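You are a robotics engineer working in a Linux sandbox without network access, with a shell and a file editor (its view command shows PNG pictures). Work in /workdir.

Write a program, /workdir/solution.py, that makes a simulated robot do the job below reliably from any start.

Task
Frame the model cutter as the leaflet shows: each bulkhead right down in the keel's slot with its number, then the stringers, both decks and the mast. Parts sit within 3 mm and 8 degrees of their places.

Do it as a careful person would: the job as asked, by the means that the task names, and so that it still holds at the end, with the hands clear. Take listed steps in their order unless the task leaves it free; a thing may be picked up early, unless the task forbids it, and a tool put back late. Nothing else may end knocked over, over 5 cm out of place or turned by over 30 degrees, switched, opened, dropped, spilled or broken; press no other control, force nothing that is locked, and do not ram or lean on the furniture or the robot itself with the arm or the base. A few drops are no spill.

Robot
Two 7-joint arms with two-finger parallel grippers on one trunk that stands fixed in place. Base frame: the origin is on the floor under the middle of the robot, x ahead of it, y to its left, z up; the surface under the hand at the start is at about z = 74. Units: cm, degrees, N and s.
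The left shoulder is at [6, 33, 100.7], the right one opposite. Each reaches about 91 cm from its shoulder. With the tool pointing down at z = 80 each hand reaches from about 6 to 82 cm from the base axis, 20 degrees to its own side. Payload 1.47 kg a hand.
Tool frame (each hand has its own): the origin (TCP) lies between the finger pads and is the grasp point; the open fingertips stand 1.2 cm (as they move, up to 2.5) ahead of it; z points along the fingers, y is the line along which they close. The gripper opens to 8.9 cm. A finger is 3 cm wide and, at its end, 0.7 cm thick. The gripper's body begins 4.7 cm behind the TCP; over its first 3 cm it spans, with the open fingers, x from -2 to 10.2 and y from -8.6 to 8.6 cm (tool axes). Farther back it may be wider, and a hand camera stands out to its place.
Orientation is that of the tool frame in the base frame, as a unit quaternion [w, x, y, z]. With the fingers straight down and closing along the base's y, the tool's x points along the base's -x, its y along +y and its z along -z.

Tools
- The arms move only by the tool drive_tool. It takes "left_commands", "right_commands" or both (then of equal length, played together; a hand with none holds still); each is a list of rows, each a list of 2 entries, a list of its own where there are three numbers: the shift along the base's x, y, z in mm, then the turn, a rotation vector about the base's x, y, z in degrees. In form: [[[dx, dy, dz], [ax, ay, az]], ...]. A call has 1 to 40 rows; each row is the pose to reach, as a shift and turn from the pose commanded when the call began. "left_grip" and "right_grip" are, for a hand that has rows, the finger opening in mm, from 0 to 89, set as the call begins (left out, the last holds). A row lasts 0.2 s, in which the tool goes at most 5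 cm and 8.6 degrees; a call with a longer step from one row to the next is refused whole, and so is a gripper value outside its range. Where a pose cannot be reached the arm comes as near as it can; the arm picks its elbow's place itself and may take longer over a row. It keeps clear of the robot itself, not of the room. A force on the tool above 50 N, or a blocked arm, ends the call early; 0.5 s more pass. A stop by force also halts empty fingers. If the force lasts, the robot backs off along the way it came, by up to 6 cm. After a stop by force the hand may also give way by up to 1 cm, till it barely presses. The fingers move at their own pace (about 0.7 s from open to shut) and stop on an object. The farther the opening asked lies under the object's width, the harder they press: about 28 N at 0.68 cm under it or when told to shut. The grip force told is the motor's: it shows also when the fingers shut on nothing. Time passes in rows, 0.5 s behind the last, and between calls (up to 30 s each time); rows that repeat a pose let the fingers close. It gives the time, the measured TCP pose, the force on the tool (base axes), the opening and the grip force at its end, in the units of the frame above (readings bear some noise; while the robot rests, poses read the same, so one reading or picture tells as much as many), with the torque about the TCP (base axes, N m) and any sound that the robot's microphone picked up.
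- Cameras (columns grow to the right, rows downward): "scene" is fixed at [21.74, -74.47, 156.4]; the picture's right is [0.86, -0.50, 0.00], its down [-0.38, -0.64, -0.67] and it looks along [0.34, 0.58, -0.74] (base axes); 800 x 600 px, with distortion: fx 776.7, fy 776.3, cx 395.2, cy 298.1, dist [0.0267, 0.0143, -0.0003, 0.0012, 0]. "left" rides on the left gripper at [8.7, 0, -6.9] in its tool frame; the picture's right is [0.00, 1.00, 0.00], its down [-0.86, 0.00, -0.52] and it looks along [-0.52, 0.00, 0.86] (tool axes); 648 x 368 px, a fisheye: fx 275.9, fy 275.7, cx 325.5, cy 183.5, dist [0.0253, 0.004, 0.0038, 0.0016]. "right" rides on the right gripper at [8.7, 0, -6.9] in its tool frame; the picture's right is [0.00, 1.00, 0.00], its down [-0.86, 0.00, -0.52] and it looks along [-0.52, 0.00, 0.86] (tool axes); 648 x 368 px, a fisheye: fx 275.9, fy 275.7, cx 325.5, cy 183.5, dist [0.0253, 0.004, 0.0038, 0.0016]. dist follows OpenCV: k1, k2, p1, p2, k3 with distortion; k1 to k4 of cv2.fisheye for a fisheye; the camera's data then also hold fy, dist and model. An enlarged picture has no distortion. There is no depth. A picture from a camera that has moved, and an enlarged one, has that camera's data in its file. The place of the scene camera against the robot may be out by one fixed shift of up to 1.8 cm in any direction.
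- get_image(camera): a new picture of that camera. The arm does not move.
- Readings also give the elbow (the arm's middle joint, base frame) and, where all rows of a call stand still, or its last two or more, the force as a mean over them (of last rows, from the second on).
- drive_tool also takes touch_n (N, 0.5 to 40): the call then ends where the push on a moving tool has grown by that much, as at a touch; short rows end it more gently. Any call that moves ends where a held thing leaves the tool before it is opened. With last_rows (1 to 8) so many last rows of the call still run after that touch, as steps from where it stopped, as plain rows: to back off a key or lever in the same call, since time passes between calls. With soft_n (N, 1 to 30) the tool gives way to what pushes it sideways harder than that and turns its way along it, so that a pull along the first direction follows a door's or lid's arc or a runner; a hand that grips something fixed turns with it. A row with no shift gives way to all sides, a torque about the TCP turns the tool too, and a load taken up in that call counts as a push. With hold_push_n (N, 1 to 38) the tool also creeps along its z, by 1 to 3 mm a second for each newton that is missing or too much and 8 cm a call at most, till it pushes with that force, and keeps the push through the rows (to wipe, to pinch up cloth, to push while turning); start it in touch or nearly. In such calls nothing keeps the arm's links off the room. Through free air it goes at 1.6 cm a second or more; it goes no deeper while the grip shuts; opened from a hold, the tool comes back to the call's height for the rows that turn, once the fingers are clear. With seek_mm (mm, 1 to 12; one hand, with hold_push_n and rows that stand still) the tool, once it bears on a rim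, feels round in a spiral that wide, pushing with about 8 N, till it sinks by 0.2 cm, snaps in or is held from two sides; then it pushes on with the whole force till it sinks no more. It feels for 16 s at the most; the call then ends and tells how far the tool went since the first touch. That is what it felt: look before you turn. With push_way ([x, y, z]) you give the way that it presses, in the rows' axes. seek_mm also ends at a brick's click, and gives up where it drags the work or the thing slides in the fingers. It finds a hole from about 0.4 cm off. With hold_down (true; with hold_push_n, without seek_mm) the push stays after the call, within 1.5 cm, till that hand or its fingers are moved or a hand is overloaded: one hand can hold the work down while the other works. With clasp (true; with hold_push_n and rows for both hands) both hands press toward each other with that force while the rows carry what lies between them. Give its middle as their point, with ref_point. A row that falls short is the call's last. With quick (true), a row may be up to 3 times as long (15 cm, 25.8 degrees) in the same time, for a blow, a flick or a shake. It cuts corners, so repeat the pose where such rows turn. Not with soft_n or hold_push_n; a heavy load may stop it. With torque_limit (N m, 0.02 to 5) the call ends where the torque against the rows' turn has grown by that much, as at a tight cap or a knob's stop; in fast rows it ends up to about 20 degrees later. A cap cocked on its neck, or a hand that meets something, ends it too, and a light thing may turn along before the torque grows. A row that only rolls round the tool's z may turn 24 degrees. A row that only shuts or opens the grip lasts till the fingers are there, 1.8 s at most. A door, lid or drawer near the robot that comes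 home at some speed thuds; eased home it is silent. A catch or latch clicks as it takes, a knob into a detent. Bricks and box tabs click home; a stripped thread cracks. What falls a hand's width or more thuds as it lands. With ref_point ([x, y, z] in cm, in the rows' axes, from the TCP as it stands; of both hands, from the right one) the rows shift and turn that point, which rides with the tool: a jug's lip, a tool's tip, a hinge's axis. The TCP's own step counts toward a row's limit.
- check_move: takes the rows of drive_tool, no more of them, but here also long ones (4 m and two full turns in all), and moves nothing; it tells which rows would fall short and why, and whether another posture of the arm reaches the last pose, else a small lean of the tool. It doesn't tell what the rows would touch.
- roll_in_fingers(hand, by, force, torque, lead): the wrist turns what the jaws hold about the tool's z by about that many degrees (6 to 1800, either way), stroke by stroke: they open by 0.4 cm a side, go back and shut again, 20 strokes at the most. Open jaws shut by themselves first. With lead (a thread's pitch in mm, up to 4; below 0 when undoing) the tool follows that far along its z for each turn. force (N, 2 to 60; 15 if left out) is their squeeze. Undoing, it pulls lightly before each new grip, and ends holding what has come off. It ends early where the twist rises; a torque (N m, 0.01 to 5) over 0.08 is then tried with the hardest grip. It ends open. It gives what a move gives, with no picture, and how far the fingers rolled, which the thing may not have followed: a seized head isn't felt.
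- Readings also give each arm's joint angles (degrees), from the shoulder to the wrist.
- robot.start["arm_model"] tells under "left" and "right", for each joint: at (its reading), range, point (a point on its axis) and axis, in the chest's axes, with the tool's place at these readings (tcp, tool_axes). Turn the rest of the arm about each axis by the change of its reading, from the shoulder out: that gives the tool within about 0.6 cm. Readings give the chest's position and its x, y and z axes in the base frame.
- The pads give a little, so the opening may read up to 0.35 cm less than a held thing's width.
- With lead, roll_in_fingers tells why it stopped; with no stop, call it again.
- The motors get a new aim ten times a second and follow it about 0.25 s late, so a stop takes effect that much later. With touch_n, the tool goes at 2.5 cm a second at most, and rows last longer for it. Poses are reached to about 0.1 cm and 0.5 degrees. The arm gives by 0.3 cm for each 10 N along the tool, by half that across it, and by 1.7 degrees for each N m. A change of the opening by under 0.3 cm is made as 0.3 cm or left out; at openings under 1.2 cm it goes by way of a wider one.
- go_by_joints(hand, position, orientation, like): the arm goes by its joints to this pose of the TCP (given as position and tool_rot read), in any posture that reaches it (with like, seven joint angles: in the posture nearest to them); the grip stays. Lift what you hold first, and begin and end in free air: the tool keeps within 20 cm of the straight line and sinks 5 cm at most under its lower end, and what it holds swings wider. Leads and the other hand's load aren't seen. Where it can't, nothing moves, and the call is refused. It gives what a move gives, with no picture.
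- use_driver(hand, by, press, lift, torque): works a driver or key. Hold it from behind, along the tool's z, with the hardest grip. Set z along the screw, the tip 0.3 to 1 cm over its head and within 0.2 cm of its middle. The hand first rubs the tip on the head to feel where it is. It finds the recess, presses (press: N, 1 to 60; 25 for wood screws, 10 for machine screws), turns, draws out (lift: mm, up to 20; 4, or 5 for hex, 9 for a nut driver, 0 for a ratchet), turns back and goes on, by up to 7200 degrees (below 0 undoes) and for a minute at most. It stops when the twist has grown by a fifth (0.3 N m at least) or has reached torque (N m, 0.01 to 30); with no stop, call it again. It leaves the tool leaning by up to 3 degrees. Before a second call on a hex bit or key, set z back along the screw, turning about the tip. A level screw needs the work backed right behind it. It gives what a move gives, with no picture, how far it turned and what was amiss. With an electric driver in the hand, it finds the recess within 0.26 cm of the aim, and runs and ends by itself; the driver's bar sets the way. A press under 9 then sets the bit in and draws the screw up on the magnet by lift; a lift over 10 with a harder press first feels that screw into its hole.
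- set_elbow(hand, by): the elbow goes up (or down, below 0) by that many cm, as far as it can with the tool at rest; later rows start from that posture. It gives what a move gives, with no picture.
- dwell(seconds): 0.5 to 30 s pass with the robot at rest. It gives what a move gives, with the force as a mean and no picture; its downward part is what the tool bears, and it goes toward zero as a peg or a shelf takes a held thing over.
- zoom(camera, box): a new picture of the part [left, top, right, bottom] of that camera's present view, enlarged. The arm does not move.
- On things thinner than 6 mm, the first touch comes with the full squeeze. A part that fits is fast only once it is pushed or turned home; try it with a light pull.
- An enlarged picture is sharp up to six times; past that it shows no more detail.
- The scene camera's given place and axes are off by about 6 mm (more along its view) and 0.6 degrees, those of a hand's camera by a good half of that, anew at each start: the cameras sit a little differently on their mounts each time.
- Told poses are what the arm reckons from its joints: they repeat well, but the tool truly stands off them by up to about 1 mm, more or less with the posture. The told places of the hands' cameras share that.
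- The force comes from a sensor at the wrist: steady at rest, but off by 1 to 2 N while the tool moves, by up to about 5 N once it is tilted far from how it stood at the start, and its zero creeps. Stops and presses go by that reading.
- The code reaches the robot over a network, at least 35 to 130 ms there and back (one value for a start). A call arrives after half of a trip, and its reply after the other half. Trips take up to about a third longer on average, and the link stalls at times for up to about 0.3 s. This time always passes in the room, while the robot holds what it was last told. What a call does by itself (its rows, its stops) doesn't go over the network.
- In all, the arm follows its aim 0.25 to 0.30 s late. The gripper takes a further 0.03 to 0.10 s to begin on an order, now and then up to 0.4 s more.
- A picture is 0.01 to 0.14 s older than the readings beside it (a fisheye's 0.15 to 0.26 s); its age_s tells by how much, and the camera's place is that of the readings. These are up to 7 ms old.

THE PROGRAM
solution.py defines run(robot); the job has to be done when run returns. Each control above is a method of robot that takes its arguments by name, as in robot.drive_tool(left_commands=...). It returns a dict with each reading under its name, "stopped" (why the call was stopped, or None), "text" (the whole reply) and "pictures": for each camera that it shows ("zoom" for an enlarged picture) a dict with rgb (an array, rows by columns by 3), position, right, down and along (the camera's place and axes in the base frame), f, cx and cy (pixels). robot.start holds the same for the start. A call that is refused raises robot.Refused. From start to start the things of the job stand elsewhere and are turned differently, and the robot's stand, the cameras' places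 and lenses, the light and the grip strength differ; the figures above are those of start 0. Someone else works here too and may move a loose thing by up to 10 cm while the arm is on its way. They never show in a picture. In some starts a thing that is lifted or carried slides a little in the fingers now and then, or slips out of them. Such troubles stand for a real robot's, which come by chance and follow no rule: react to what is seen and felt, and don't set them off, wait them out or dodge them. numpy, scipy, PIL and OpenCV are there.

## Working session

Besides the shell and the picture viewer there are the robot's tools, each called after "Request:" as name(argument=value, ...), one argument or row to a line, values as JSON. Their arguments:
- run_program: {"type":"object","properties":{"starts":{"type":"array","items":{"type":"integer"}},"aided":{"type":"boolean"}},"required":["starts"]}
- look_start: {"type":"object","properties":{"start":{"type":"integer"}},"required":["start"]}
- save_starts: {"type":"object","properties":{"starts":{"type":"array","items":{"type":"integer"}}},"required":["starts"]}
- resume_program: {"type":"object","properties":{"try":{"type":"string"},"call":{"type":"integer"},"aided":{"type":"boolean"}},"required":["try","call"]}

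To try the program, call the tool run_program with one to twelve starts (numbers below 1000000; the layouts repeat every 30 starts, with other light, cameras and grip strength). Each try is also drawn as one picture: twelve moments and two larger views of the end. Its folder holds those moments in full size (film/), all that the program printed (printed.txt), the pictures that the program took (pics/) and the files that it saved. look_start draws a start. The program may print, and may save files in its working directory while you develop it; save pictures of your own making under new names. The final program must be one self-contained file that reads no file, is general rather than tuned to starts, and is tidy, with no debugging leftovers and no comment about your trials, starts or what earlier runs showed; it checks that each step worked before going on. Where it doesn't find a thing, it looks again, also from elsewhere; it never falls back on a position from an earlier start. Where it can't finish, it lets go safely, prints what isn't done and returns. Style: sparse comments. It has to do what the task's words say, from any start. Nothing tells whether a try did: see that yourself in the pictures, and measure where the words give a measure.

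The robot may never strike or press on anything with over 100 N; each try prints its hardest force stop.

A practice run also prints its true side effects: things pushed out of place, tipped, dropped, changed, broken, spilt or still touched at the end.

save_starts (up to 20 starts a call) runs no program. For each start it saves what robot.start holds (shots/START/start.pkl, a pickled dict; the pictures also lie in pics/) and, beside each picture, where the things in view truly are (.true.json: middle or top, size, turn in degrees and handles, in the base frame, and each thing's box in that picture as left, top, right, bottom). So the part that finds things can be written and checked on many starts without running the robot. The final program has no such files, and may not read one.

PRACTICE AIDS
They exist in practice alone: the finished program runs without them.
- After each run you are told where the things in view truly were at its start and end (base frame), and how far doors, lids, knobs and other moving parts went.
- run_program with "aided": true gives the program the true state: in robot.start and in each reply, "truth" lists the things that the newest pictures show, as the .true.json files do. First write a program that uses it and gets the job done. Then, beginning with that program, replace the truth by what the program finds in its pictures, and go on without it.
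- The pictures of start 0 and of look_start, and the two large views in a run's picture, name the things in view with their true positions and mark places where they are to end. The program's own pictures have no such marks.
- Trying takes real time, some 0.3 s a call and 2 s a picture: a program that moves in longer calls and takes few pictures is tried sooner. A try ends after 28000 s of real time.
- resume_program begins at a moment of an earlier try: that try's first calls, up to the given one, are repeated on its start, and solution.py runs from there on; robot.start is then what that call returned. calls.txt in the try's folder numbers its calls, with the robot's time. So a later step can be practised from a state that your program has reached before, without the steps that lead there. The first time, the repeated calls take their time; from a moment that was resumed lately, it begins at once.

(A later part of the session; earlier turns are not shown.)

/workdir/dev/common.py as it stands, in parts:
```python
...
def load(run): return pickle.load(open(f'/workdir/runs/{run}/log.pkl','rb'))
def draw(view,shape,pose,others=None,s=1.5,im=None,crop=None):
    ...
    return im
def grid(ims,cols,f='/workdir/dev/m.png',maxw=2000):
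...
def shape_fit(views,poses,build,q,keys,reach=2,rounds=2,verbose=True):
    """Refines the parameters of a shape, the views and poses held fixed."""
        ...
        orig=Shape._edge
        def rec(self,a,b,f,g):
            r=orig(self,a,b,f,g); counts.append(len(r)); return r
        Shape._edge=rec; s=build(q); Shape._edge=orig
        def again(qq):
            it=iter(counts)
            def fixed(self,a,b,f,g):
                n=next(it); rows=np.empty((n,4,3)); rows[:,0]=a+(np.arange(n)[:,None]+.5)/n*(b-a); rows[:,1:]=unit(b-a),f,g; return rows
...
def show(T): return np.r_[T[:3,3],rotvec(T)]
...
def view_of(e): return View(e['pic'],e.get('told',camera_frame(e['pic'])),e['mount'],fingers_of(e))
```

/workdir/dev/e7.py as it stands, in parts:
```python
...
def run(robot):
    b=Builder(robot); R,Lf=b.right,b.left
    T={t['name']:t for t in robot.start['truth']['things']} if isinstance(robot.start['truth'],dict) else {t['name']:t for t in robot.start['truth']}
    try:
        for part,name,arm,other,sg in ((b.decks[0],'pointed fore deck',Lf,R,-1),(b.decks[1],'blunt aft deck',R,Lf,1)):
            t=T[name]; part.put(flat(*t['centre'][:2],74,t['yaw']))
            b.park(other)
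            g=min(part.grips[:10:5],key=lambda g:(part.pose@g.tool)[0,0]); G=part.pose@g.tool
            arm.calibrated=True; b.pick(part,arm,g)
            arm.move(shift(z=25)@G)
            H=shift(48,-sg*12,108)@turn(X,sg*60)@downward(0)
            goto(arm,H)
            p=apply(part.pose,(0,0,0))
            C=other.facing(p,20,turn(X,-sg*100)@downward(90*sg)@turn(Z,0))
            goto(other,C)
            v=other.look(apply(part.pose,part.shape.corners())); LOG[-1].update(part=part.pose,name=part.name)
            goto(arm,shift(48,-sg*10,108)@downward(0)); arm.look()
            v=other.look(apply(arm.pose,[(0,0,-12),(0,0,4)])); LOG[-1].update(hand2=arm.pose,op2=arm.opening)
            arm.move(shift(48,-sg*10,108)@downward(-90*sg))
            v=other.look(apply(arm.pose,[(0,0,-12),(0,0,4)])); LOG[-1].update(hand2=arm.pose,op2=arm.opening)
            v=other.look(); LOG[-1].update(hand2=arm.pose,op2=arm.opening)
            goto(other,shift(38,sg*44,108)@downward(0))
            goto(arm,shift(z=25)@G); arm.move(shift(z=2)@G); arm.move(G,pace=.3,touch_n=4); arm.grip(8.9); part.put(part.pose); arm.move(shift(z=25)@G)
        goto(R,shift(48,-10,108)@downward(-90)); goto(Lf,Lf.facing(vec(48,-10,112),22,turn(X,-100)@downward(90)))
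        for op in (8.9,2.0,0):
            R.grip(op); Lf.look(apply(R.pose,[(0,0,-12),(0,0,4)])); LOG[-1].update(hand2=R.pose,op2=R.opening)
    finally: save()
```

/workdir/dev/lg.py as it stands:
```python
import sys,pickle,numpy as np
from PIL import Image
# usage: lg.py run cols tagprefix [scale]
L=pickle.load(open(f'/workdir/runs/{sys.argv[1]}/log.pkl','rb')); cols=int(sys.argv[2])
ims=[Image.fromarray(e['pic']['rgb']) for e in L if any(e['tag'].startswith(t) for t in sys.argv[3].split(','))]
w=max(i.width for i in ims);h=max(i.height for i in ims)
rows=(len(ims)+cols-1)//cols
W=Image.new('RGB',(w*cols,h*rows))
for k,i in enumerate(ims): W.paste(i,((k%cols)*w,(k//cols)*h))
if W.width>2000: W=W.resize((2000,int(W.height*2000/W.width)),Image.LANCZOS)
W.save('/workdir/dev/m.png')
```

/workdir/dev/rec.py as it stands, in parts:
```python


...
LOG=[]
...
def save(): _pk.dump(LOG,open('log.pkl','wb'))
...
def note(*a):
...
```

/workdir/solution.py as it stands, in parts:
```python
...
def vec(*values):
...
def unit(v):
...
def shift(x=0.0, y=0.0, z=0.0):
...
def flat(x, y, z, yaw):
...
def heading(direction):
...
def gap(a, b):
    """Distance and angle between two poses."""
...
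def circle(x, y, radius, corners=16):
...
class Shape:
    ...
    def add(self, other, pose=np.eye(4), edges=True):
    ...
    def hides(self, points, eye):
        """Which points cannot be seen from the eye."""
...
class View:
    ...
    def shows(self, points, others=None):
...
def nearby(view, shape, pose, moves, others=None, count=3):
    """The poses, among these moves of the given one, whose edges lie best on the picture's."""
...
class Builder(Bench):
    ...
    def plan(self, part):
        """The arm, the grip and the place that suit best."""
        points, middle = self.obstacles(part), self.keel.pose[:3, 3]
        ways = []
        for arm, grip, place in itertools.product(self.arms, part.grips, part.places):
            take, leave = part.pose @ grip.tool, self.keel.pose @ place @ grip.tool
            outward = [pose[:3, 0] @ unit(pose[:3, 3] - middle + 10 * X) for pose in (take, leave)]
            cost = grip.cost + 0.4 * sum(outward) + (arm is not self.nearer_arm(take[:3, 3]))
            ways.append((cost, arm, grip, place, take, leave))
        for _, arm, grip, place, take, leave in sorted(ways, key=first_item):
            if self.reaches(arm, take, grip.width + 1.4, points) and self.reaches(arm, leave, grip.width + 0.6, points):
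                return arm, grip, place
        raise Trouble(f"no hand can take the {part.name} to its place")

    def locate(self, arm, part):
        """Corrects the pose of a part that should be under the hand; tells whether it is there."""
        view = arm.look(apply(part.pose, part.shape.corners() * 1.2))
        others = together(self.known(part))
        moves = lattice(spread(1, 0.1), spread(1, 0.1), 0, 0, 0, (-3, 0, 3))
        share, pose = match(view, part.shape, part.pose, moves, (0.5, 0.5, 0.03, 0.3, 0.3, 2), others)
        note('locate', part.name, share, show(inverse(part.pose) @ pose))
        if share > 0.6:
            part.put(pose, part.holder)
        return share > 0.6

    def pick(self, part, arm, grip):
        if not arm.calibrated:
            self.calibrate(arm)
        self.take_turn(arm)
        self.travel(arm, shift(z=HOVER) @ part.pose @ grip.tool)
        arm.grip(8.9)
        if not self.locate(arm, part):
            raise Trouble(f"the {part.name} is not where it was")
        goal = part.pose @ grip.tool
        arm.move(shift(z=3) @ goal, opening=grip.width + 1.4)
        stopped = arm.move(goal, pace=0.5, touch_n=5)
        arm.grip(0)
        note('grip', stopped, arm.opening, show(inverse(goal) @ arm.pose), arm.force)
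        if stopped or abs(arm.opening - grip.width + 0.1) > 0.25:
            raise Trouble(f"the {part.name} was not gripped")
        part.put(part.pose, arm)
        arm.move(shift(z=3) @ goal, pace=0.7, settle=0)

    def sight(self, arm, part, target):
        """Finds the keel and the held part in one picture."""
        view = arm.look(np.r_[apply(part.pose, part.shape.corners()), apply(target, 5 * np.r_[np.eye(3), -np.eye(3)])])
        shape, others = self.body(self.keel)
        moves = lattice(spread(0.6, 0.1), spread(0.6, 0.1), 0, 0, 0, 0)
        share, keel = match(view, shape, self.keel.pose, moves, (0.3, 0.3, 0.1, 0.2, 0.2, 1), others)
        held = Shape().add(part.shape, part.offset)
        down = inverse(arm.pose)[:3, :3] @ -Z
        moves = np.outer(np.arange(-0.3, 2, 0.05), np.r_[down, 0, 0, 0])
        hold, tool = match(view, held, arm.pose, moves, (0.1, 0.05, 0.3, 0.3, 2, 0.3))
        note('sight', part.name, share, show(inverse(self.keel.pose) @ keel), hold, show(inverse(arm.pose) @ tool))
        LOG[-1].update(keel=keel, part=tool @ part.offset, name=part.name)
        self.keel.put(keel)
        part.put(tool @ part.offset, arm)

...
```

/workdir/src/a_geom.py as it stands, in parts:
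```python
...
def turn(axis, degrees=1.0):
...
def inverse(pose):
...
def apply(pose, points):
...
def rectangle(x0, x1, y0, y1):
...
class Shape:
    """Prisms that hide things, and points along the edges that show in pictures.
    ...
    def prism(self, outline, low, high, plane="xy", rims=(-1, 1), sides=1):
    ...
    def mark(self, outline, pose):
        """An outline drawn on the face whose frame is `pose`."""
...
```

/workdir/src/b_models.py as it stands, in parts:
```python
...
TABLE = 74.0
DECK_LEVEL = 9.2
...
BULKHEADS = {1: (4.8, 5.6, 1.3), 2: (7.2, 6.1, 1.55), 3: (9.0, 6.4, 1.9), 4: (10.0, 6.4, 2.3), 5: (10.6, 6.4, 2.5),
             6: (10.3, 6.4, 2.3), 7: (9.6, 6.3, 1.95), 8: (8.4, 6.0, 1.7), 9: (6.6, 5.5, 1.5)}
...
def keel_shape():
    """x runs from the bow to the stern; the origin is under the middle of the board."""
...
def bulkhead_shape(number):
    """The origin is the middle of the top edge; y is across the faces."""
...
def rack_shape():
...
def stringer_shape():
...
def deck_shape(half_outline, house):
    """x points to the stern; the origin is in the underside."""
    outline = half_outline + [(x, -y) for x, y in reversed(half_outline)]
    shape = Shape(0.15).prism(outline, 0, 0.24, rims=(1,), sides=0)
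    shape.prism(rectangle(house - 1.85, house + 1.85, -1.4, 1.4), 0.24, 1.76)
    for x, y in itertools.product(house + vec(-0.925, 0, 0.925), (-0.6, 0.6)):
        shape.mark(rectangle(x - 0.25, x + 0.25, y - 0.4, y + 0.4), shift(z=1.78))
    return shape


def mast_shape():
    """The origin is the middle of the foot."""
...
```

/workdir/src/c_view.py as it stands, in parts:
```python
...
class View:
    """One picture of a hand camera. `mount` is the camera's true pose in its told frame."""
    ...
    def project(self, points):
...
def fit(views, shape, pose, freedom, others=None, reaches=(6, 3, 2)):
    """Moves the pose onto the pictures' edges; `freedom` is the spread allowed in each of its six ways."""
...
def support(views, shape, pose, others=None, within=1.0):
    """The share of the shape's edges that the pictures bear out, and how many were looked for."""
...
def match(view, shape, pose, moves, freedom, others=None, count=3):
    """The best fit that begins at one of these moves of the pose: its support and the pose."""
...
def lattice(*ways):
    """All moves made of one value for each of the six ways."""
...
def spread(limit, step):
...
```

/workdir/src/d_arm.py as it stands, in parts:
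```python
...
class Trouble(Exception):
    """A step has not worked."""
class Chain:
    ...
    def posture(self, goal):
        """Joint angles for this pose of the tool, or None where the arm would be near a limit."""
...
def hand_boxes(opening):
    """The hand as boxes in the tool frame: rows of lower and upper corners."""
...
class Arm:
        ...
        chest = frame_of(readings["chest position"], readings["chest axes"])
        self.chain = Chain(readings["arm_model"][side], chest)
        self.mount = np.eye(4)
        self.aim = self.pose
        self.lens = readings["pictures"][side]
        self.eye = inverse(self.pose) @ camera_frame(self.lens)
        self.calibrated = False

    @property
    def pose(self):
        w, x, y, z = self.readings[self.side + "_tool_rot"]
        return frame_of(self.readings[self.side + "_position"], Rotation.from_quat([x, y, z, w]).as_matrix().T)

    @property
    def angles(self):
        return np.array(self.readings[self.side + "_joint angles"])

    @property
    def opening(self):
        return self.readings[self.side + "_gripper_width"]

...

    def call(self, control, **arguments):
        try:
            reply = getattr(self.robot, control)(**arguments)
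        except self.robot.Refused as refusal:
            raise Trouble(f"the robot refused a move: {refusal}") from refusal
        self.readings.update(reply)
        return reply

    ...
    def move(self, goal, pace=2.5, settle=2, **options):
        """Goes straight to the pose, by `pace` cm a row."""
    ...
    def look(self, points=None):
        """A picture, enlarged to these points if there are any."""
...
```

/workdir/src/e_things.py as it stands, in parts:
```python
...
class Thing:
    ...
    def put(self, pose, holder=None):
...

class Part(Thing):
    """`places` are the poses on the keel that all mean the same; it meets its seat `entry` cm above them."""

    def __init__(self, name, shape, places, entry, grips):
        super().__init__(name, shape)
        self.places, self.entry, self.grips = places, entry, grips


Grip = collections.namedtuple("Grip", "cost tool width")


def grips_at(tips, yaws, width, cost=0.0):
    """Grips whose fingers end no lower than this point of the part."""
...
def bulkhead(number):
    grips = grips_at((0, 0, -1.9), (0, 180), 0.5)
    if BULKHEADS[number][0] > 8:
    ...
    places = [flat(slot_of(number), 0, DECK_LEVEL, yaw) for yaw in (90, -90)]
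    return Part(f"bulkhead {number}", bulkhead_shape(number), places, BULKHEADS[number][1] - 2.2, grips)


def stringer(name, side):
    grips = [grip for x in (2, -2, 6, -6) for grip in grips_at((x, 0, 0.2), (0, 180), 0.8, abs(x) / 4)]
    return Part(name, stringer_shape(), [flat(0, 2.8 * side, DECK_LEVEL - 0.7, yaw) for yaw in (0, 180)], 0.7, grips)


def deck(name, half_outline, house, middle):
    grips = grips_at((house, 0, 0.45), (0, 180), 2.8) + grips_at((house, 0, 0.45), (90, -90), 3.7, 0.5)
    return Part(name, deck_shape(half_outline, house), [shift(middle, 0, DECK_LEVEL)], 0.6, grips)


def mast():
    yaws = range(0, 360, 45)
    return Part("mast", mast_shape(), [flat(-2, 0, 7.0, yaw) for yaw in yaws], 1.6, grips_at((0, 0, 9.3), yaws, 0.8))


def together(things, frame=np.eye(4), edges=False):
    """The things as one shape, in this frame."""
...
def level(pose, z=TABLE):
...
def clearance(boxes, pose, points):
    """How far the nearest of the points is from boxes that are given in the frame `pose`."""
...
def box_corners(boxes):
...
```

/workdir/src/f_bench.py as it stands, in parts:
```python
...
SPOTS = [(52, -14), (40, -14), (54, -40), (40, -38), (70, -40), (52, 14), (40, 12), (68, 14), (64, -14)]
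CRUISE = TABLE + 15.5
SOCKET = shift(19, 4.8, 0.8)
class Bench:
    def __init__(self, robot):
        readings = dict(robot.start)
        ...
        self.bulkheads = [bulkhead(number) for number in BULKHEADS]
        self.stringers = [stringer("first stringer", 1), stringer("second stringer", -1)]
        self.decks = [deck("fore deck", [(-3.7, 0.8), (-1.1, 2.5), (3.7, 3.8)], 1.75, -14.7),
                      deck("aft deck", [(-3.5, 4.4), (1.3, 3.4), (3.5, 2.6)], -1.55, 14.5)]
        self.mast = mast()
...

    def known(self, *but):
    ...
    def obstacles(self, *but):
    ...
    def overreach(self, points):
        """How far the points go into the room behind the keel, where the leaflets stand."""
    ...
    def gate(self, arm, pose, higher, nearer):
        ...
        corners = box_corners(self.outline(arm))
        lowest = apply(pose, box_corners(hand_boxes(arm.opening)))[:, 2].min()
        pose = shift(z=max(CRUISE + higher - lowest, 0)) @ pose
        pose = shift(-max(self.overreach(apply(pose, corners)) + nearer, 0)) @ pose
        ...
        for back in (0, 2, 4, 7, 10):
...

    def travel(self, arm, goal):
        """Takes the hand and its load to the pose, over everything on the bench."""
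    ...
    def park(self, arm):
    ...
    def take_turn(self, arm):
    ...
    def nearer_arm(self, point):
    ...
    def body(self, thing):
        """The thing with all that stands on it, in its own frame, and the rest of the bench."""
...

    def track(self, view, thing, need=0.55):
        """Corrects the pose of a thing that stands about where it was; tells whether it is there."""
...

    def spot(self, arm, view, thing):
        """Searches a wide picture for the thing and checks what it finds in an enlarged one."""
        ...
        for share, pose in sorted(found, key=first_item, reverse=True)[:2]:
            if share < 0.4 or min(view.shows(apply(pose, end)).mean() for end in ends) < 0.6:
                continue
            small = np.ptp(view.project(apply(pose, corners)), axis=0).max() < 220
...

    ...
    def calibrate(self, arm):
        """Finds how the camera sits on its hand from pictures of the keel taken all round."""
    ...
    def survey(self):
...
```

View /workdir/dev/m.png

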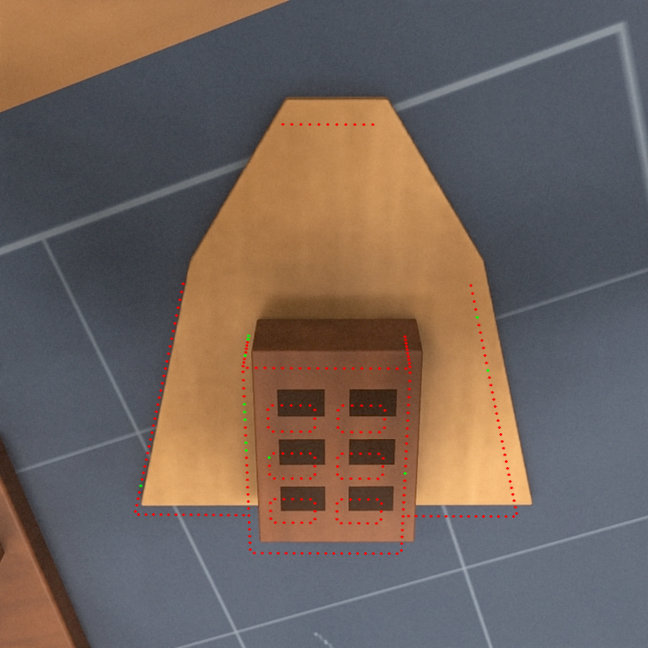

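```bash
cd /workdir && sed -i 's/    b=Builder(robot); R,Lf=b.right,b.left/    b=Builder(robot); R,Lf=b.right,b.left; b.locate=lambda a,p:True/' dev/e7.py && cat src/*.py dev/rec.py dev/e7.py > solution.py
```

```text
(no output)
```

Request:
run_program(
  starts=[0],
  aided=true,
)

```text
start 0: the program crashed; ended at 85 s after 46 calls; force stops 0; side effects: ct aftdeck is still touched; picture: runs/012_start0/film.png
truly, at the start (base frame, cm): cutter keel middle [56.5, -9.3, 78.6], turned -95.0 degrees; number one bulkhead middle [32.6, -10.3, 77.6], turned -97.0 degrees; number two bulkhead middle [42.1, -11.4, 78.1], turned -97.0 degrees; number three bulkhead middle [38.7, 0.9, 78.0], turned -97.0 degrees; number four bulkhead middle [36.0, -22.5, 78.0], turned -97.0 degrees; number five bulkhead middle [40.8, -23.1, 78.0], turned -97.0 degrees; number six bulkhead middle [34.0, 1.5, 78.0], turned -97.0 degrees; number seven bulkhead middle [43.5, 0.3, 77.9], turned -97.0 degrees; number eight bulkhead middle [31.2, -22.0, 78.1], turned -97.0 degrees; number nine bulkhead middle [37.4, -10.8, 77.5], turned -97.0 degrees; stringer middle [49.3, 19.6, 74.7], turned -17.0 degrees; stringer middle [73.3, -37.1, 74.7], turned -24.0 degrees; pointed fore deck middle [33.3, 14.0, 74.9], turned -19.0 degrees; blunt aft deck middle [42.2, -39.5, 74.9], turned -123.0 degrees; wooden mast middle [39.9, -30.2, 82.3], turned 83.0 degrees; bulkhead rack middle [37.2, -12.3, 75.7], turned -97.0 degrees
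truly, at the end (base frame, cm): cutter keel middle [56.5, -9.3, 78.6], turned -95.0 degrees; number one bulkhead middle [32.6, -10.3, 77.6], turned -97.0 degrees; number two bulkhead middle [42.1, -11.4, 78.1], turned -97.0 degrees; number three bulkhead middle [38.7, 0.9, 78.0], turned -97.0 degrees; number four bulkhead middle [36.0, -22.5, 78.0], turned -97.0 degrees; number five bulkhead middle [40.8, -23.1, 78.0], turned -97.0 degrees; number six bulkhead middle [34.0, 1.5, 78.0], turned -97.0 degrees; number seven bulkhead middle [43.5, 0.3, 77.9], turned -97.0 degrees; number eight bulkhead middle [31.2, -22.0, 78.1], turned -97.0 degrees; number nine bulkhead middle [37.4, -10.8, 77.5], turned -97.0 degrees; stringer middle [49.3, 19.6, 74.7], turned -17.0 degrees; stringer middle [73.3, -37.1, 74.7], turned -24.0 degrees; pointed fore deck middle [33.3, 14.0, 74.9], turned -19.0 degrees; blunt aft deck middle [46.5, -10.4, 107.0], turned -180.0 degrees; wooden mast middle [39.9, -30.2, 82.3], turned 83.0 degrees; bulkhead rack middle [37.2, -12.3, 75.7], turned -97.0 degrees
Traceback (most recent call last):
  File "solution.py", line 680, in call
    reply = getattr(self.robot, control)(**arguments)
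Refused: it found no way there; nothing moved

The above exception was the direct cause of the following exception:

Traceback (most recent call last):
  File "solution.py", line 1180, in run
    goto(arm,shift(48,-sg*10,108)@downward(0)); arm.look()
    ~~~~^^^^^^^^^^^^^^^^^^^^^^^^^^^^^^^^^^^^^^
  File "solution.py", line 1163, in goto
    r=arm.call('go_by_joints',hand=arm.side,position=T[:3,3].tolist(),orientation=[w,x,y,z]); arm.aim=arm.pose; arm.move(T); note(r['stopped'],show(inverse(T)@arm.pose))
  File "solution.py", line 682, in call
    raise Trouble(f"the robot refused a move: {refusal}") from refusal
<run_path>.Trouble: the robot refused a move: it found no way there; nothing moved
```

```bash
cd /workdir && cat runs/012_start0/notes.txt; python dev/lg.py 012_start0 5 run
```

```text
[-1] grip None 2.8 [ 0.02 -0.01  0.03 -0.02 -0.11 -0.24] [ 0.3  0.1 -0.1]
[-1] None [ 0.06  0.03  0.09 -0.1   0.26 -0.02]
[-1] None [ 0.01  0.05 -0.01  0.    0.1   0.  ]
[0] None [-0.01 -0.01  0.   -0.23  0.23 -0.11]
[4] None [-0.04 -0.04  0.02  0.    0.    0.46]
[4] None [ 0.08  0.03 -0.    0.02  0.11 -0.11]
[4] grip None 2.8 [-0.02  0.02 -0.   -0.1  -0.05  0.13] [-0.2 -0.4  0.4]
[4] None [-0.03 -0.03 -0.07 -0.16  0.    0.  ]
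[4] None [ 0.01 -0.06 -0.03  0.02  0.33 -0.23]
```

View /workdir/dev/m.png

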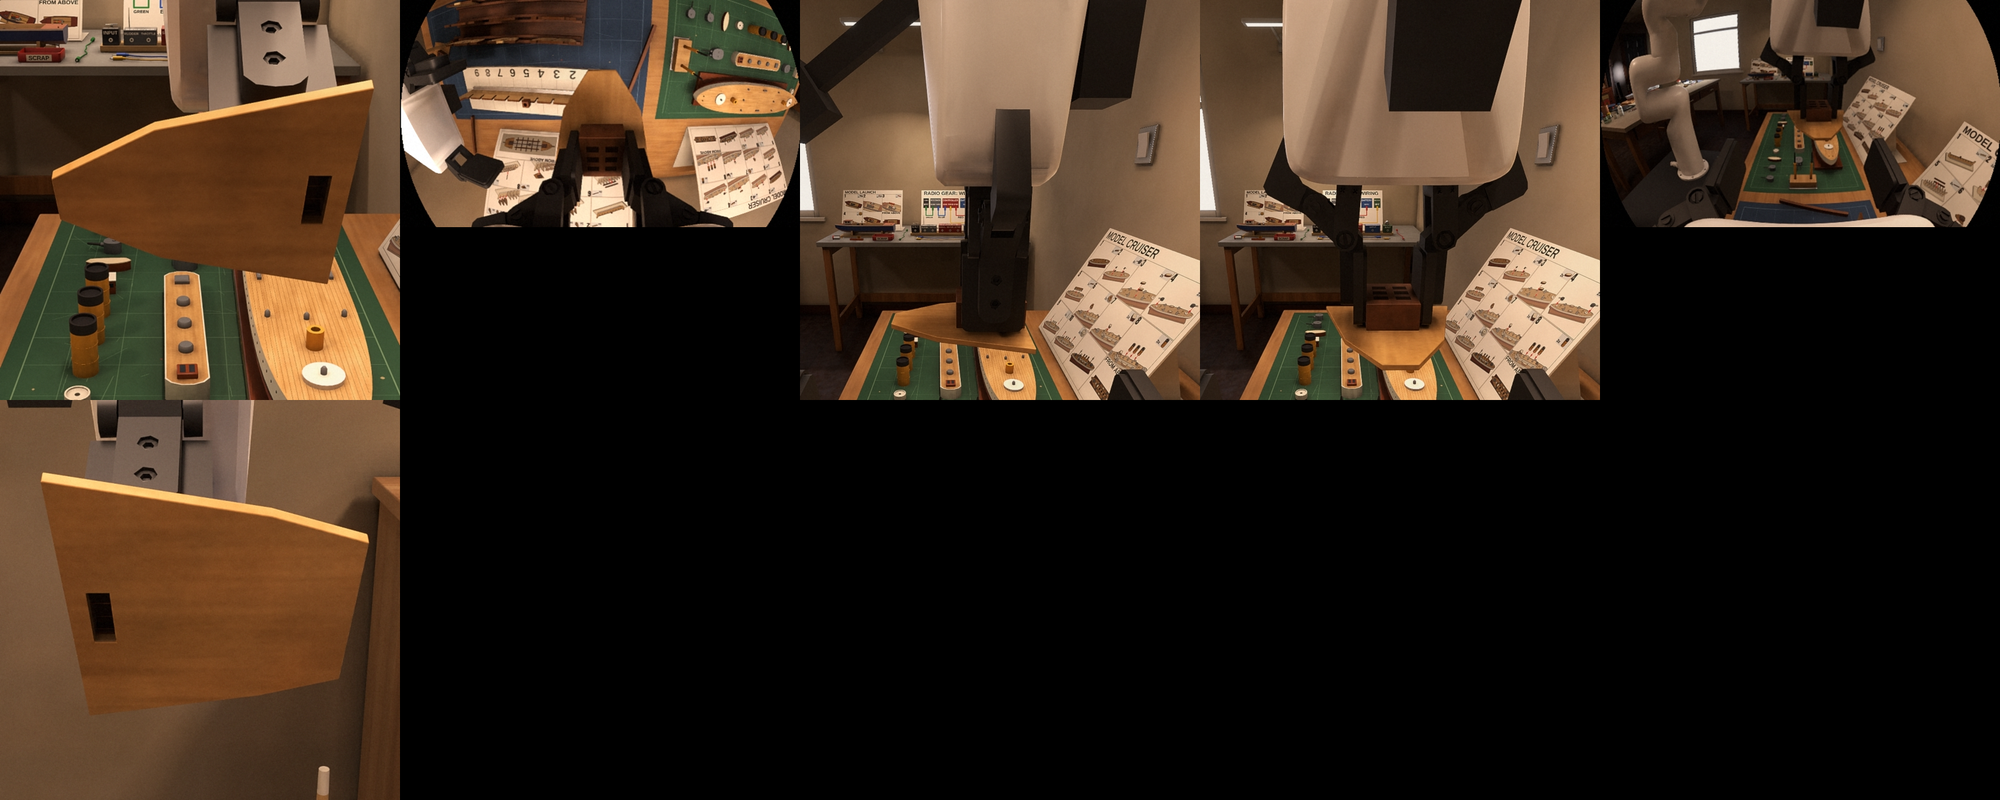

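```bash
cd /workdir && cat > dev/t.py <<'E'
exec(open('/workdir/dev/common.py').read())
L=load('012_start0'); ims=[]
for i,half,px in ((0,[(-3.7, 0.8), (-1.1, 2.5), (3.7, 3.8)],2.9),(5,[(-3.5, 4.4), (1.3, 3.4), (3.5, 2.6)],-2.7)):
    e=L[i]; v=View(e['pic'],e['told'],e['mount'],None)
    def build(q):
        s=Shape(.1).prism(half+[(x,-y) for x,y in half[::-1]],0,.24)
        if 'x0' in q: s.mark(rectangle(q['x0'],q['x1'],q['y0'],q['y1']),turn(X,180))
        return s
    sh,T=match(v,build({}),e['part'],lattice(spread(1,.1),spread(1,.1),spread(1,.2),0,0,0),(1,1,1,2,2,2))
    T=fit([v],build({}),T,(1,1,1,3,3,3),None,(8,6,3,2,2)); print(support([v],build({}),T),show(inverse(e['part'])@T))
    q=shape_fit([v],[T],build,dict(x0=px-.27,x1=px+.27,y0=-.92,y1=.92),['x0','x1','y0','y1'],reach=8,rounds=1)
    q=shape_fit([v],[T],build,q,['x0','x1','y0','y1'],reach=3,rounds=2)
    ims.append(draw(v,build(q),T,s=1))
for i in (2,3):
    e=L[i]; v=View(e['pic'],e['told'],e['mount'],None); im=(255*(v.rgb/255)**.5).astype(np.uint8)
    for lo,hi in hand_boxes(e['op2']):
        c=np.array(list(itertools.product(*np.array([lo,hi]).T))); uv=v.project(apply(e['hand2'],c))
        for a in range(8):
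            for k in (1,2,4):
                if a&k==0: cv2.line(im,tuple(uv[a].astype(int)),tuple(uv[a|k].astype(int)),(0,255,0),1)
    ims.append(im)
grid(ims,4)
E
python dev/t.py
```

```text
(np.float64(0.7315634218289085), 339) [ 0.233 -0.4    0.292  0.386 -0.154  0.126]Traceback (most recent call last):
  File "/workdir/dev/t.py", line 11, in <module>
    q=shape_fit([v],[T],build,dict(x0=px-.27,x1=px+.27,y0=-.92,y1=.92),['x0','x1','y0','y1'],reach=8,rounds=1)
  File "<string>", line 40, in shape_fit
  File "/workdir/dev/t.py", line 6, in build
    s=Shape(.1).prism(half+[(x,-y) for x,y in half[::-1]],0,.24)
  File "/workdir/src/a_geom.py", line 161, in prism
    rows.append(self._edge(a[k] + Z * low, a[k] + Z * high, out[k - 1], out[k], sides))
                ~~~~~~~~~~^^^^^^^^^^^^^^^^^^^^^^^^^^^^^^^^^^^^^^^^^^^^^^^^^^^^^^^^^^^^
TypeError: shape_fit.<locals>.rec() takes 5 positional arguments but 6 were given
```

View /workdir/dev/m.png

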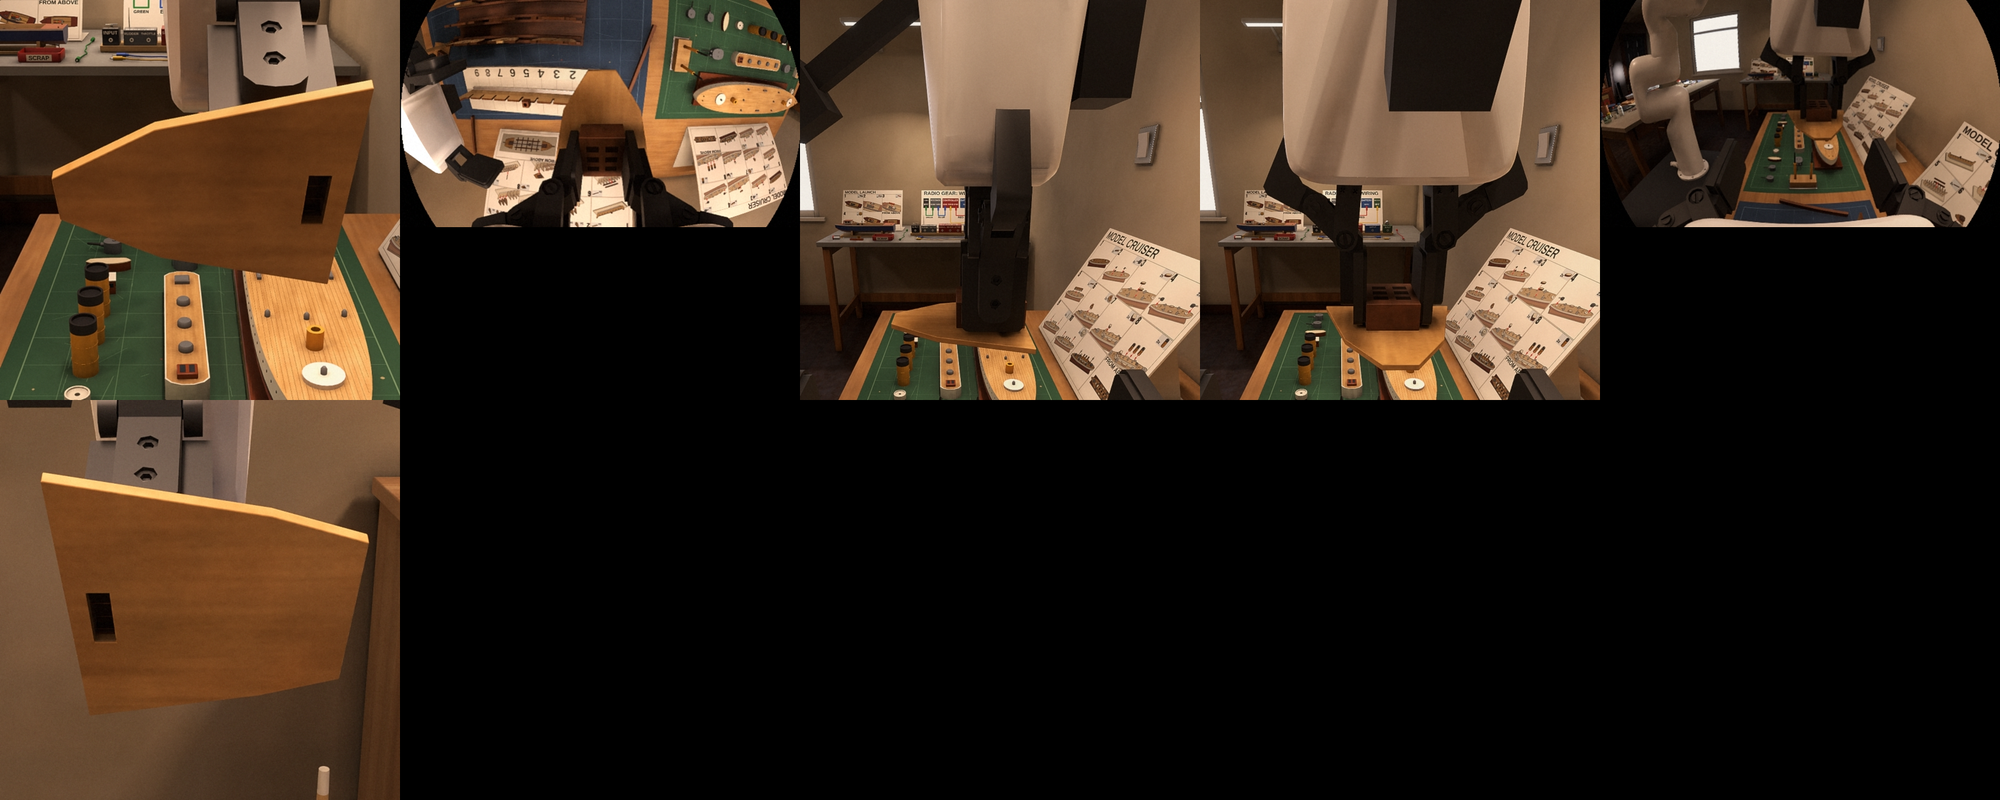

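```bash
cd /workdir && sed -i 's/def rec(self,a,b,f,g):/def rec(self,a,b,f,g,w=1):/; s/r=orig(self,a,b,f,g);/r=orig(self,a,b,f,g,w);/; s/def fixed(self,a,b,f,g):/def fixed(self,a,b,f,g,w=1):/' dev/common.py && python dev/t.py
```

```text
(np.float64(0.7315634218289085), 339) [ 0.233 -0.4    0.292  0.386 -0.154  0.126]
{'x0': 2.622, 'x1': 3.186, 'y0': -0.946, 'y1': 0.951}
{'x0': 2.622, 'x1': 3.187, 'y0': -0.948, 'y1': 0.95}
(np.float64(0.7972222222222223), 360) [ 0.102 -0.498 -0.188 -0.181 -0.168 -0.448]
{'x0': -2.988, 'x1': -2.424, 'y0': -0.917, 'y1': 0.959}
{'x0': -2.987, 'x1': -2.424, 'y0': -0.915, 'y1': 0.956}
```

View /workdir/dev/m.png

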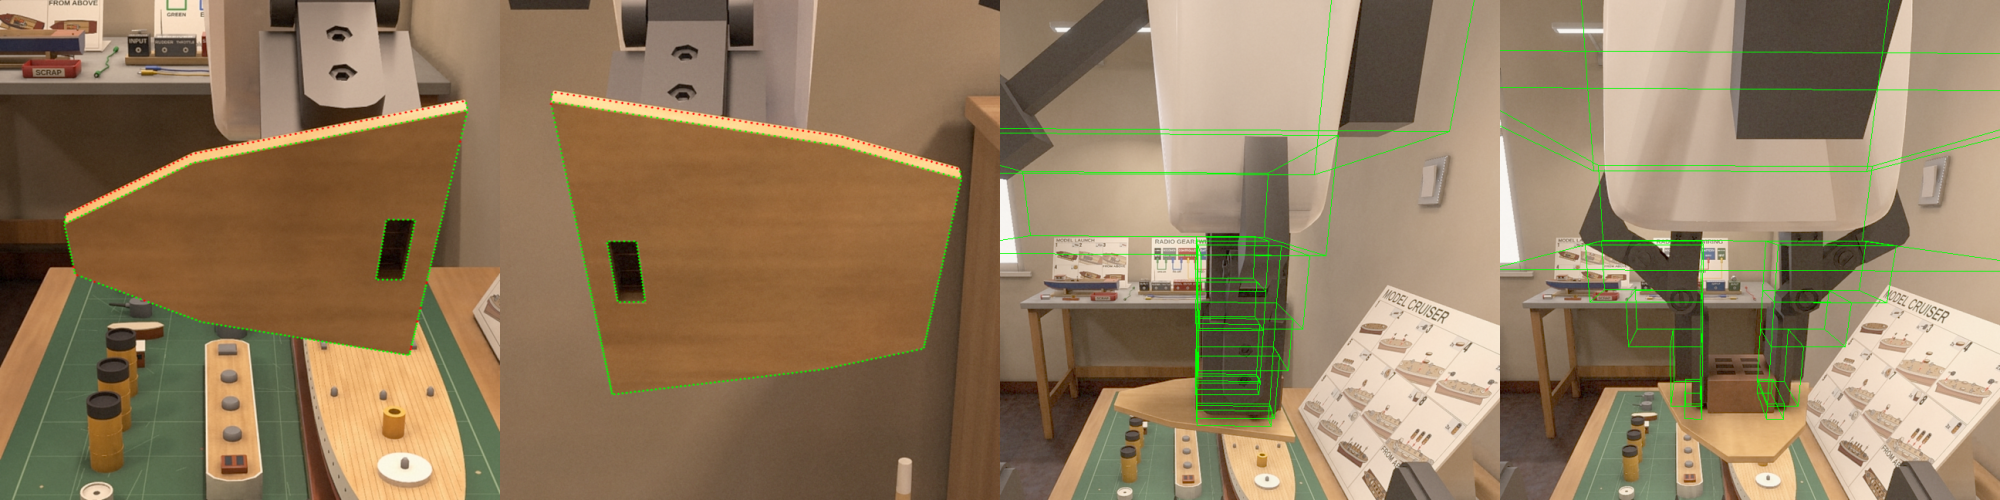

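```bash
cd /workdir && python -c "
import pickle
d=pickle.load(open('shots/0/start.pkl','rb'))
for s in ('left','right'): print(d['arm_model'][s]['range'])
import numpy as np
P=[pickle.load(open(f'shots/{s}/start.pkl','rb'))['pictures']['scene'] for s in range(30)]
A=np.array([np.r_[p['position'],p['along'],p['f']] for p in P]); print(A.min(0),A.max(0))
"; grep -n -i "stopped\|leaves\|left the" runs/010_start16/calls.txt | head -5; sed -n 1,3p runs/010_start16/calls.txt | cut -c1-200
```

```text
[[-175.0, 175.0], [-116.0, 118.0], [-175.0, 175.0], [-3.0, 181.0], [-175.0, 175.0], [-95.0, 178.0], [-175.0, 175.0]]
[[-175.0, 175.0], [-116.0, 118.0], [-175.0, 175.0], [-3.0, 181.0], [-175.0, 175.0], [-95.0, 178.0], [-175.0, 175.0]]
[-2.1930e+01 -8.6970e+01  1.0531e+02  1.0860e-01 -9.6840e-01 -9.9090e-01
  5.6530e+02] [ 4.0450e+01  1.1227e+02  2.2369e+02  6.1020e-01  7.3890e-01 -2.1410e-01
  8.0380e+02]
1 1.1 s drive_tool
2 2.1 s drive_tool
3 5.3 s go_by_joints
```

```bash
cd /workdir && python - <<'E'
p='src/b_models.py'; s=open(p).read()
s=s.replace("prism(outline, 0, 0.24, rims=(1,), sides=0)","prism(outline, 0, 0.3, rims=(1,), sides=0)").replace("-1.4, 1.4), 0.24, 1.76)","-1.4, 1.4), 0.3, 1.8)").replace("shift(z=1.78))","shift(z=1.82))")
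open(p,'w').write(s)
p='src/e_things.py'; s=open(p).read()
old=s[s.index("class Part("):s.index("Grip = ")]
new='''class Part(Thing):
    """`places` are its poses on the keel, all as good. On its way in it can catch between the two `mouth` heights."""

    def __init__(self, name, shape, places, mouth, grips):
        super().__init__(name, shape)
        self.places, self.mouth, self.grips = places, mouth, grips
        self.gripped = None


'''
s=s.replace(old,new)
s=s.replace("places, BULKHEADS[number][1] - 2.2, grips)","places, (2.0, BULKHEADS[number][1] - 2.2), grips)")
s=s.replace('''    return Part(name, stringer_shape(), [flat(0, 2.8 * side, DECK_LEVEL - 0.7, yaw) for yaw in (0, 180)], 0.7, grips)''','''    places = [flat(0, 2.8 * side, DECK_LEVEL - 0.7, yaw) for yaw in (0, 180)]
    return Part(name, stringer_shape(), places, (0.5, 0.7), grips)''')
s=s.replace("DECK_LEVEL)], 0.6, grips)","DECK_LEVEL)], (0.5, 0.6), grips)").replace("(house, 0, 0.45)","(house, 0, 0.5)")
s=s.replace('''    return Part("mast", mast_shape(), [flat(-2, 0, 7.0, yaw) for yaw in yaws], 1.6, grips_at((0, 0, 9.3), yaws, 0.8))''','''    places = [flat(-2, 0, 7.0, yaw) for yaw in yaws]
    return Part("mast", mast_shape(), places, (1.5, 1.6), grips_at((0, 0, 9.3), yaws, 0.8))''')
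open(p,'w').write(s)
p='src/f_bench.py'; s=open(p).read()
s=s.replace("1.75, -14.7)","1.75, -14.9)").replace("-1.55, 14.5)","-1.55, 14.7)").replace("CRUISE = TABLE + 15.5","CRUISE = TABLE + 17")
s=s.replace('''        lowest = apply(pose, box_corners(hand_boxes(arm.opening)))[:, 2].min()
        pose = shift(z=max(CRUISE + higher - lowest, 0)) @ pose''','''        pose = shift(z=max(CRUISE + higher - apply(pose, corners)[:, 2].min(), 0)) @ pose''')
s=s.replace('''            if share < 0.4 or min(view.shows(apply(pose, end)).mean() for end in ends) < 0.6:
                continue''','''            whole = min(view.shows(apply(pose, end)).mean() for end in ends) > 0.6
            if share < 0.4 or not whole or others.hides(apply(pose, [corners.mean(0)]), pose[:3, 3] + 1.5 * Z)[0]:
                continue''')
old=s[s.index("    def track(self"):s.index("    def spot(self")]
s=s.replace(old,'')
open(p,'w').write(s)
p='src/d_arm.py'; s=open(p).read()
s=s.replace('''    def call(self, control''','''    @property
    def holding(self):
        return self.opening > 0.15

    def call(self, control''')
open(p,'w').write(s)
E
cat > src/g_build.py <<'E'


# ---------------------------------------------------------------- building

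HOVER = 8.0
NUDGES = np.r_[[(0, 0), (0, 0)], circle(0, 0, 0.14, 6), circle(0, 0, 0.28, 10)]


class Builder(Bench):
    def reaches(self, arm, pose, opening, points):
        boxes = hand_boxes(opening)
        corners = apply(pose, box_corners(boxes))
        return (corners[:, 2].min() > TABLE + 0.1 and self.overreach(corners) < 0
                and clearance(boxes, pose, points) > 0.1
                and all(arm.chain.posture(shift(z=up) @ pose) is not None for up in (0, HOVER)))

    def plan(self, part):
        """The arm, the grip and the place that suit best."""
        points, middle = self.obstacles(part), self.keel.pose[:3, 3]
        ways = []
        for arm, grip, place in itertools.product(self.arms, part.grips, part.places):
            take, leave = part.pose @ grip.tool, self.keel.pose @ place @ grip.tool
            outward = [pose[:3, 0] @ unit(pose[:3, 3] - middle + 10 * X) for pose in (take, leave)]
            cost = grip.cost + 0.4 * sum(outward) + (arm is not self.nearer_arm(take[:3, 3]))
            ways.append((cost, arm, grip, place, take, leave))
        for _, arm, grip, place, take, leave in sorted(ways, key=first_item):
            if self.reaches(arm, take, grip.width + 1.4, points) and self.reaches(arm, leave, grip.width + 0.6, points):
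                return arm, grip, place
        raise Trouble(f"no hand can take the {part.name} to its place")

    def locate(self, arm, part):
        """Corrects the pose of a part that should be under the hand; tells whether it is there."""
        view = arm.look(apply(part.pose, part.shape.corners() * 1.2))
        others = together(self.known(part))
        moves = lattice(spread(1, 0.1), spread(1, 0.1), 0, 0, 0, (-3, 0, 3))
        share, pose = match(view, part.shape, part.pose, moves, (0.5, 0.5, 0.03, 0.3, 0.3, 2), others)
        note('locate', part.name, share, show(inverse(part.pose) @ pose))
        LOG[-1].update(part=pose, name=part.name)
        if share > 0.65:
            part.put(pose, part.holder)
        return share > 0.65

    def pick(self, part, arm, grip):
        if not arm.calibrated:
            self.calibrate(arm)
        self.take_turn(arm)
        self.travel(arm, shift(z=HOVER) @ part.pose @ grip.tool)
        arm.grip(8.9)
        if not self.locate(arm, part):
            raise Trouble(f"the {part.name} is not where it was")
        goal = part.pose @ grip.tool
        stopped = (arm.move(shift(z=3) @ goal, settle=0, opening=grip.width + 1.4, touch_n=5)
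                   or arm.move(goal, pace=0.3, touch_n=4) or arm.grip(0))
        note('grip', stopped, arm.opening, show(inverse(goal) @ arm.pose), arm.force)
        if stopped or not max(0.15, grip.width - 0.35) < arm.opening < grip.width + 0.2:
            arm.grip(grip.width + 1.4)
            arm.move(shift(z=HOVER) @ goal)
            raise Trouble(f"the {part.name} was not gripped")
        error = inverse(arm.pose) @ goal
        part.holder, part.offset = arm, shift(error[0, 3], 0, error[2, 3]) @ inverse(grip.tool)
        part.gripped = part.offset
        stopped = arm.move(shift(z=HOVER) @ goal, pace=0.7, settle=0)
        if stopped:
            raise Trouble(f"the {part.name} was not lifted: {stopped}")

    def sight(self, arm, part, place):
        """Finds the keel and the held part in one picture."""
        around = apply(self.keel.pose @ place, 5 * np.r_[np.eye(3), -np.eye(3)])
        view = arm.look(np.r_[apply(part.pose, part.shape.corners()), around])
        if not arm.holding:
            raise Trouble(f"the {part.name} has slipped out")
        held, down = Shape().add(part.shape, part.gripped), -arm.pose[2, :3]
        tool = nearby(view, held, arm.pose, lattice(0, spread(0.2, 0.02), 0, 0, 0, 0), count=1)[0]
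        slides = [np.r_[slide * down + x * X, 0, 0, 0] for slide in np.arange(-0.3, 2, 0.04) for x in spread(0.1, 0.05)]
        freedom = (0.05, 0.05, 0.2, 0.3, 1, 0.3)
        hold, still = match(view, held, tool, np.zeros((1, 6)), freedom)
        share, slid = match(view, held, tool, slides, freedom, count=4)
        tool = slid if share > hold + 0.08 else still
        part.put(tool @ part.gripped, arm)
        note('held', part.name, hold, share, show(inverse(arm.pose) @ tool))
        shape, others = self.body(self.keel)
        moves = lattice(spread(0.6, 0.1), spread(0.6, 0.1), 0, 0, 0, 0)
        share, keel = match(view, shape, level(self.keel.pose), moves, (0.3, 0.3, 0.05, 0.1, 0.1, 1), others)
        note('  keel', share, show(inverse(self.keel.pose) @ keel))
        LOG[-1].update(keel=keel, part=part.pose, name=part.name)
        if share < 0.65:
            raise Trouble("the keel is not where it was")
        self.keel.put(keel)

    def insert(self, part, arm, place):
        def over(up, nudge=(0, 0)):
            return shift(*nudge, up) @ self.keel.pose @ place @ inverse(part.offset)

        def height():
            return (part.pose - self.keel.pose @ place)[2, 3]

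        self.travel(arm, over(HOVER))
        self.sight(arm, part, place)
        if arm.move(over(part.mouth[1] + 1), touch_n=5):
            raise Trouble(f"something is in the way of the {part.name}")
        self.sight(arm, part, place)
        for nudge in NUDGES:
            arm.move(over(min(height() + 0.4, part.mouth[1] + 0.6), nudge + OFF), pace=0.3, settle=1)
            slide = max((part.offset - part.gripped)[2, 3], 0)
            stopped = arm.move(over(-0.6 - slide, nudge + OFF), pace=0.13, settle=0, touch_n=8)
            note('  push', nudge, show(inverse(self.keel.pose @ place) @ part.pose), arm.force, (stopped or '')[:60])
            if height() > part.mouth[0] / 2 or not arm.holding:
                self.sight(arm, part, place)
            if height() < part.mouth[0] / 2:
                break
        else:
            raise Trouble(f"the {part.name} does not go in")
        arm.grip(arm.opening + 0.7)
        part.put(self.keel.pose @ place, self.keel)
        arm.move(shift(z=HOVER - 2) @ arm.aim, pace=0.7)
        arm.grip(8.9)

    def seated(self, view, part):
        """Whether the picture shows the part in its place."""
        shape, others = self.body(self.keel)
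        keel = fit([view], shape, level(self.keel.pose), (0.3, 0.3, 0.05, 0.1, 0.1, 1), others)
        place = keel @ part.offset
        moves = lattice(spread(0.2, 0.1), spread(0.2, 0.1), spread(0.2, 0.1), 0, 0, 0)
        share, pose = match(view, part.shape, place, moves, (0.1, 0.05, 0.1, 0.5, 0.5, 1), together(self.known(part)))
        distance, angle = gap(place, pose)
        note('SEATED', part.name, share, show(inverse(place) @ pose))
        LOG[-1].update(keel=keel, part=pose, name=part.name)
        return share > 0.65 and distance < 0.25 and angle < 4

    def fit_part(self, part):
        arm, grip, place = self.plan(part)
        note('PLAN', part.name, arm.side, grip.cost, round(heading((self.keel.pose @ place @ grip.tool)[:3, 0])))
        self.pick(part, arm, grip)
        self.insert(part, arm, place)
        if not self.seated(arm.look(apply(part.pose, part.shape.corners() * 1.3)), part):
            raise Trouble(f"the {part.name} is not in its place")
E
cat > dev/e6.py <<'E'
OFF=vec(0,0)
def run(robot):
    b=Builder(robot); t0=_time.process_time()
    try:
        b.survey()
        for t in b.known(*b.bulkheads): note(t.name,show(t.pose))
        for part in b.parts: b.fit_part(part)
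        for a in b.arms: b.park(a)
    except Trouble as t:
        print('TROUBLE',t)
        for a in b.arms: a.look()
        LOG.append(dict(tag='scene',pic=robot.get_image(camera='scene')['pictures']['scene']))
    finally:
        save(); print(len(LOG),'pics',b.right.readings['time'],round(_time.process_time()-t0))
E
cat > dev/sv.py <<'E'
exec(open('/workdir/dev/common.py').read())
L=load(sys.argv[1]); cols=int(sys.argv[2]); ims=[]
shapes={f'bulkhead {n}':bulkhead_shape(n) for n in BULKHEADS}
shapes.update({'first stringer':stringer_shape(),'second stringer':stringer_shape(),'mast':mast_shape(),'keel':keel_shape(),'rack':rack_shape(),
 'fore deck':deck_shape([(-3.7, 0.8), (-1.1, 2.5), (3.7, 3.8)], 1.75),'aft deck':deck_shape([(-3.5, 4.4), (1.3, 3.4), (3.5, 2.6)], -1.55)})
for i in sys.argv[3:]:
    raw=i.endswith('r'); e=L[int(i.rstrip('rk'))]
    im=(255*(e['pic']['rgb']/255)**.7).astype(np.uint8)
    if not raw and 'part' in e: im=draw(view_of(e),shapes[e['name']],e['part'],s=1,im=im)
    if i.endswith('k'): im=draw(view_of(e),shapes['keel'],e['keel'],s=1,im=im)
    cv2.putText(im,i+' '+e['tag'],(5,20),0,.6,(0,255,255),2); ims.append(im)
grid(ims,cols)
E
cat src/*.py dev/rec.py dev/e6.py > solution.py; python -c "import ast;ast.parse(open('solution.py').read())"
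```

```text
(no output)
```

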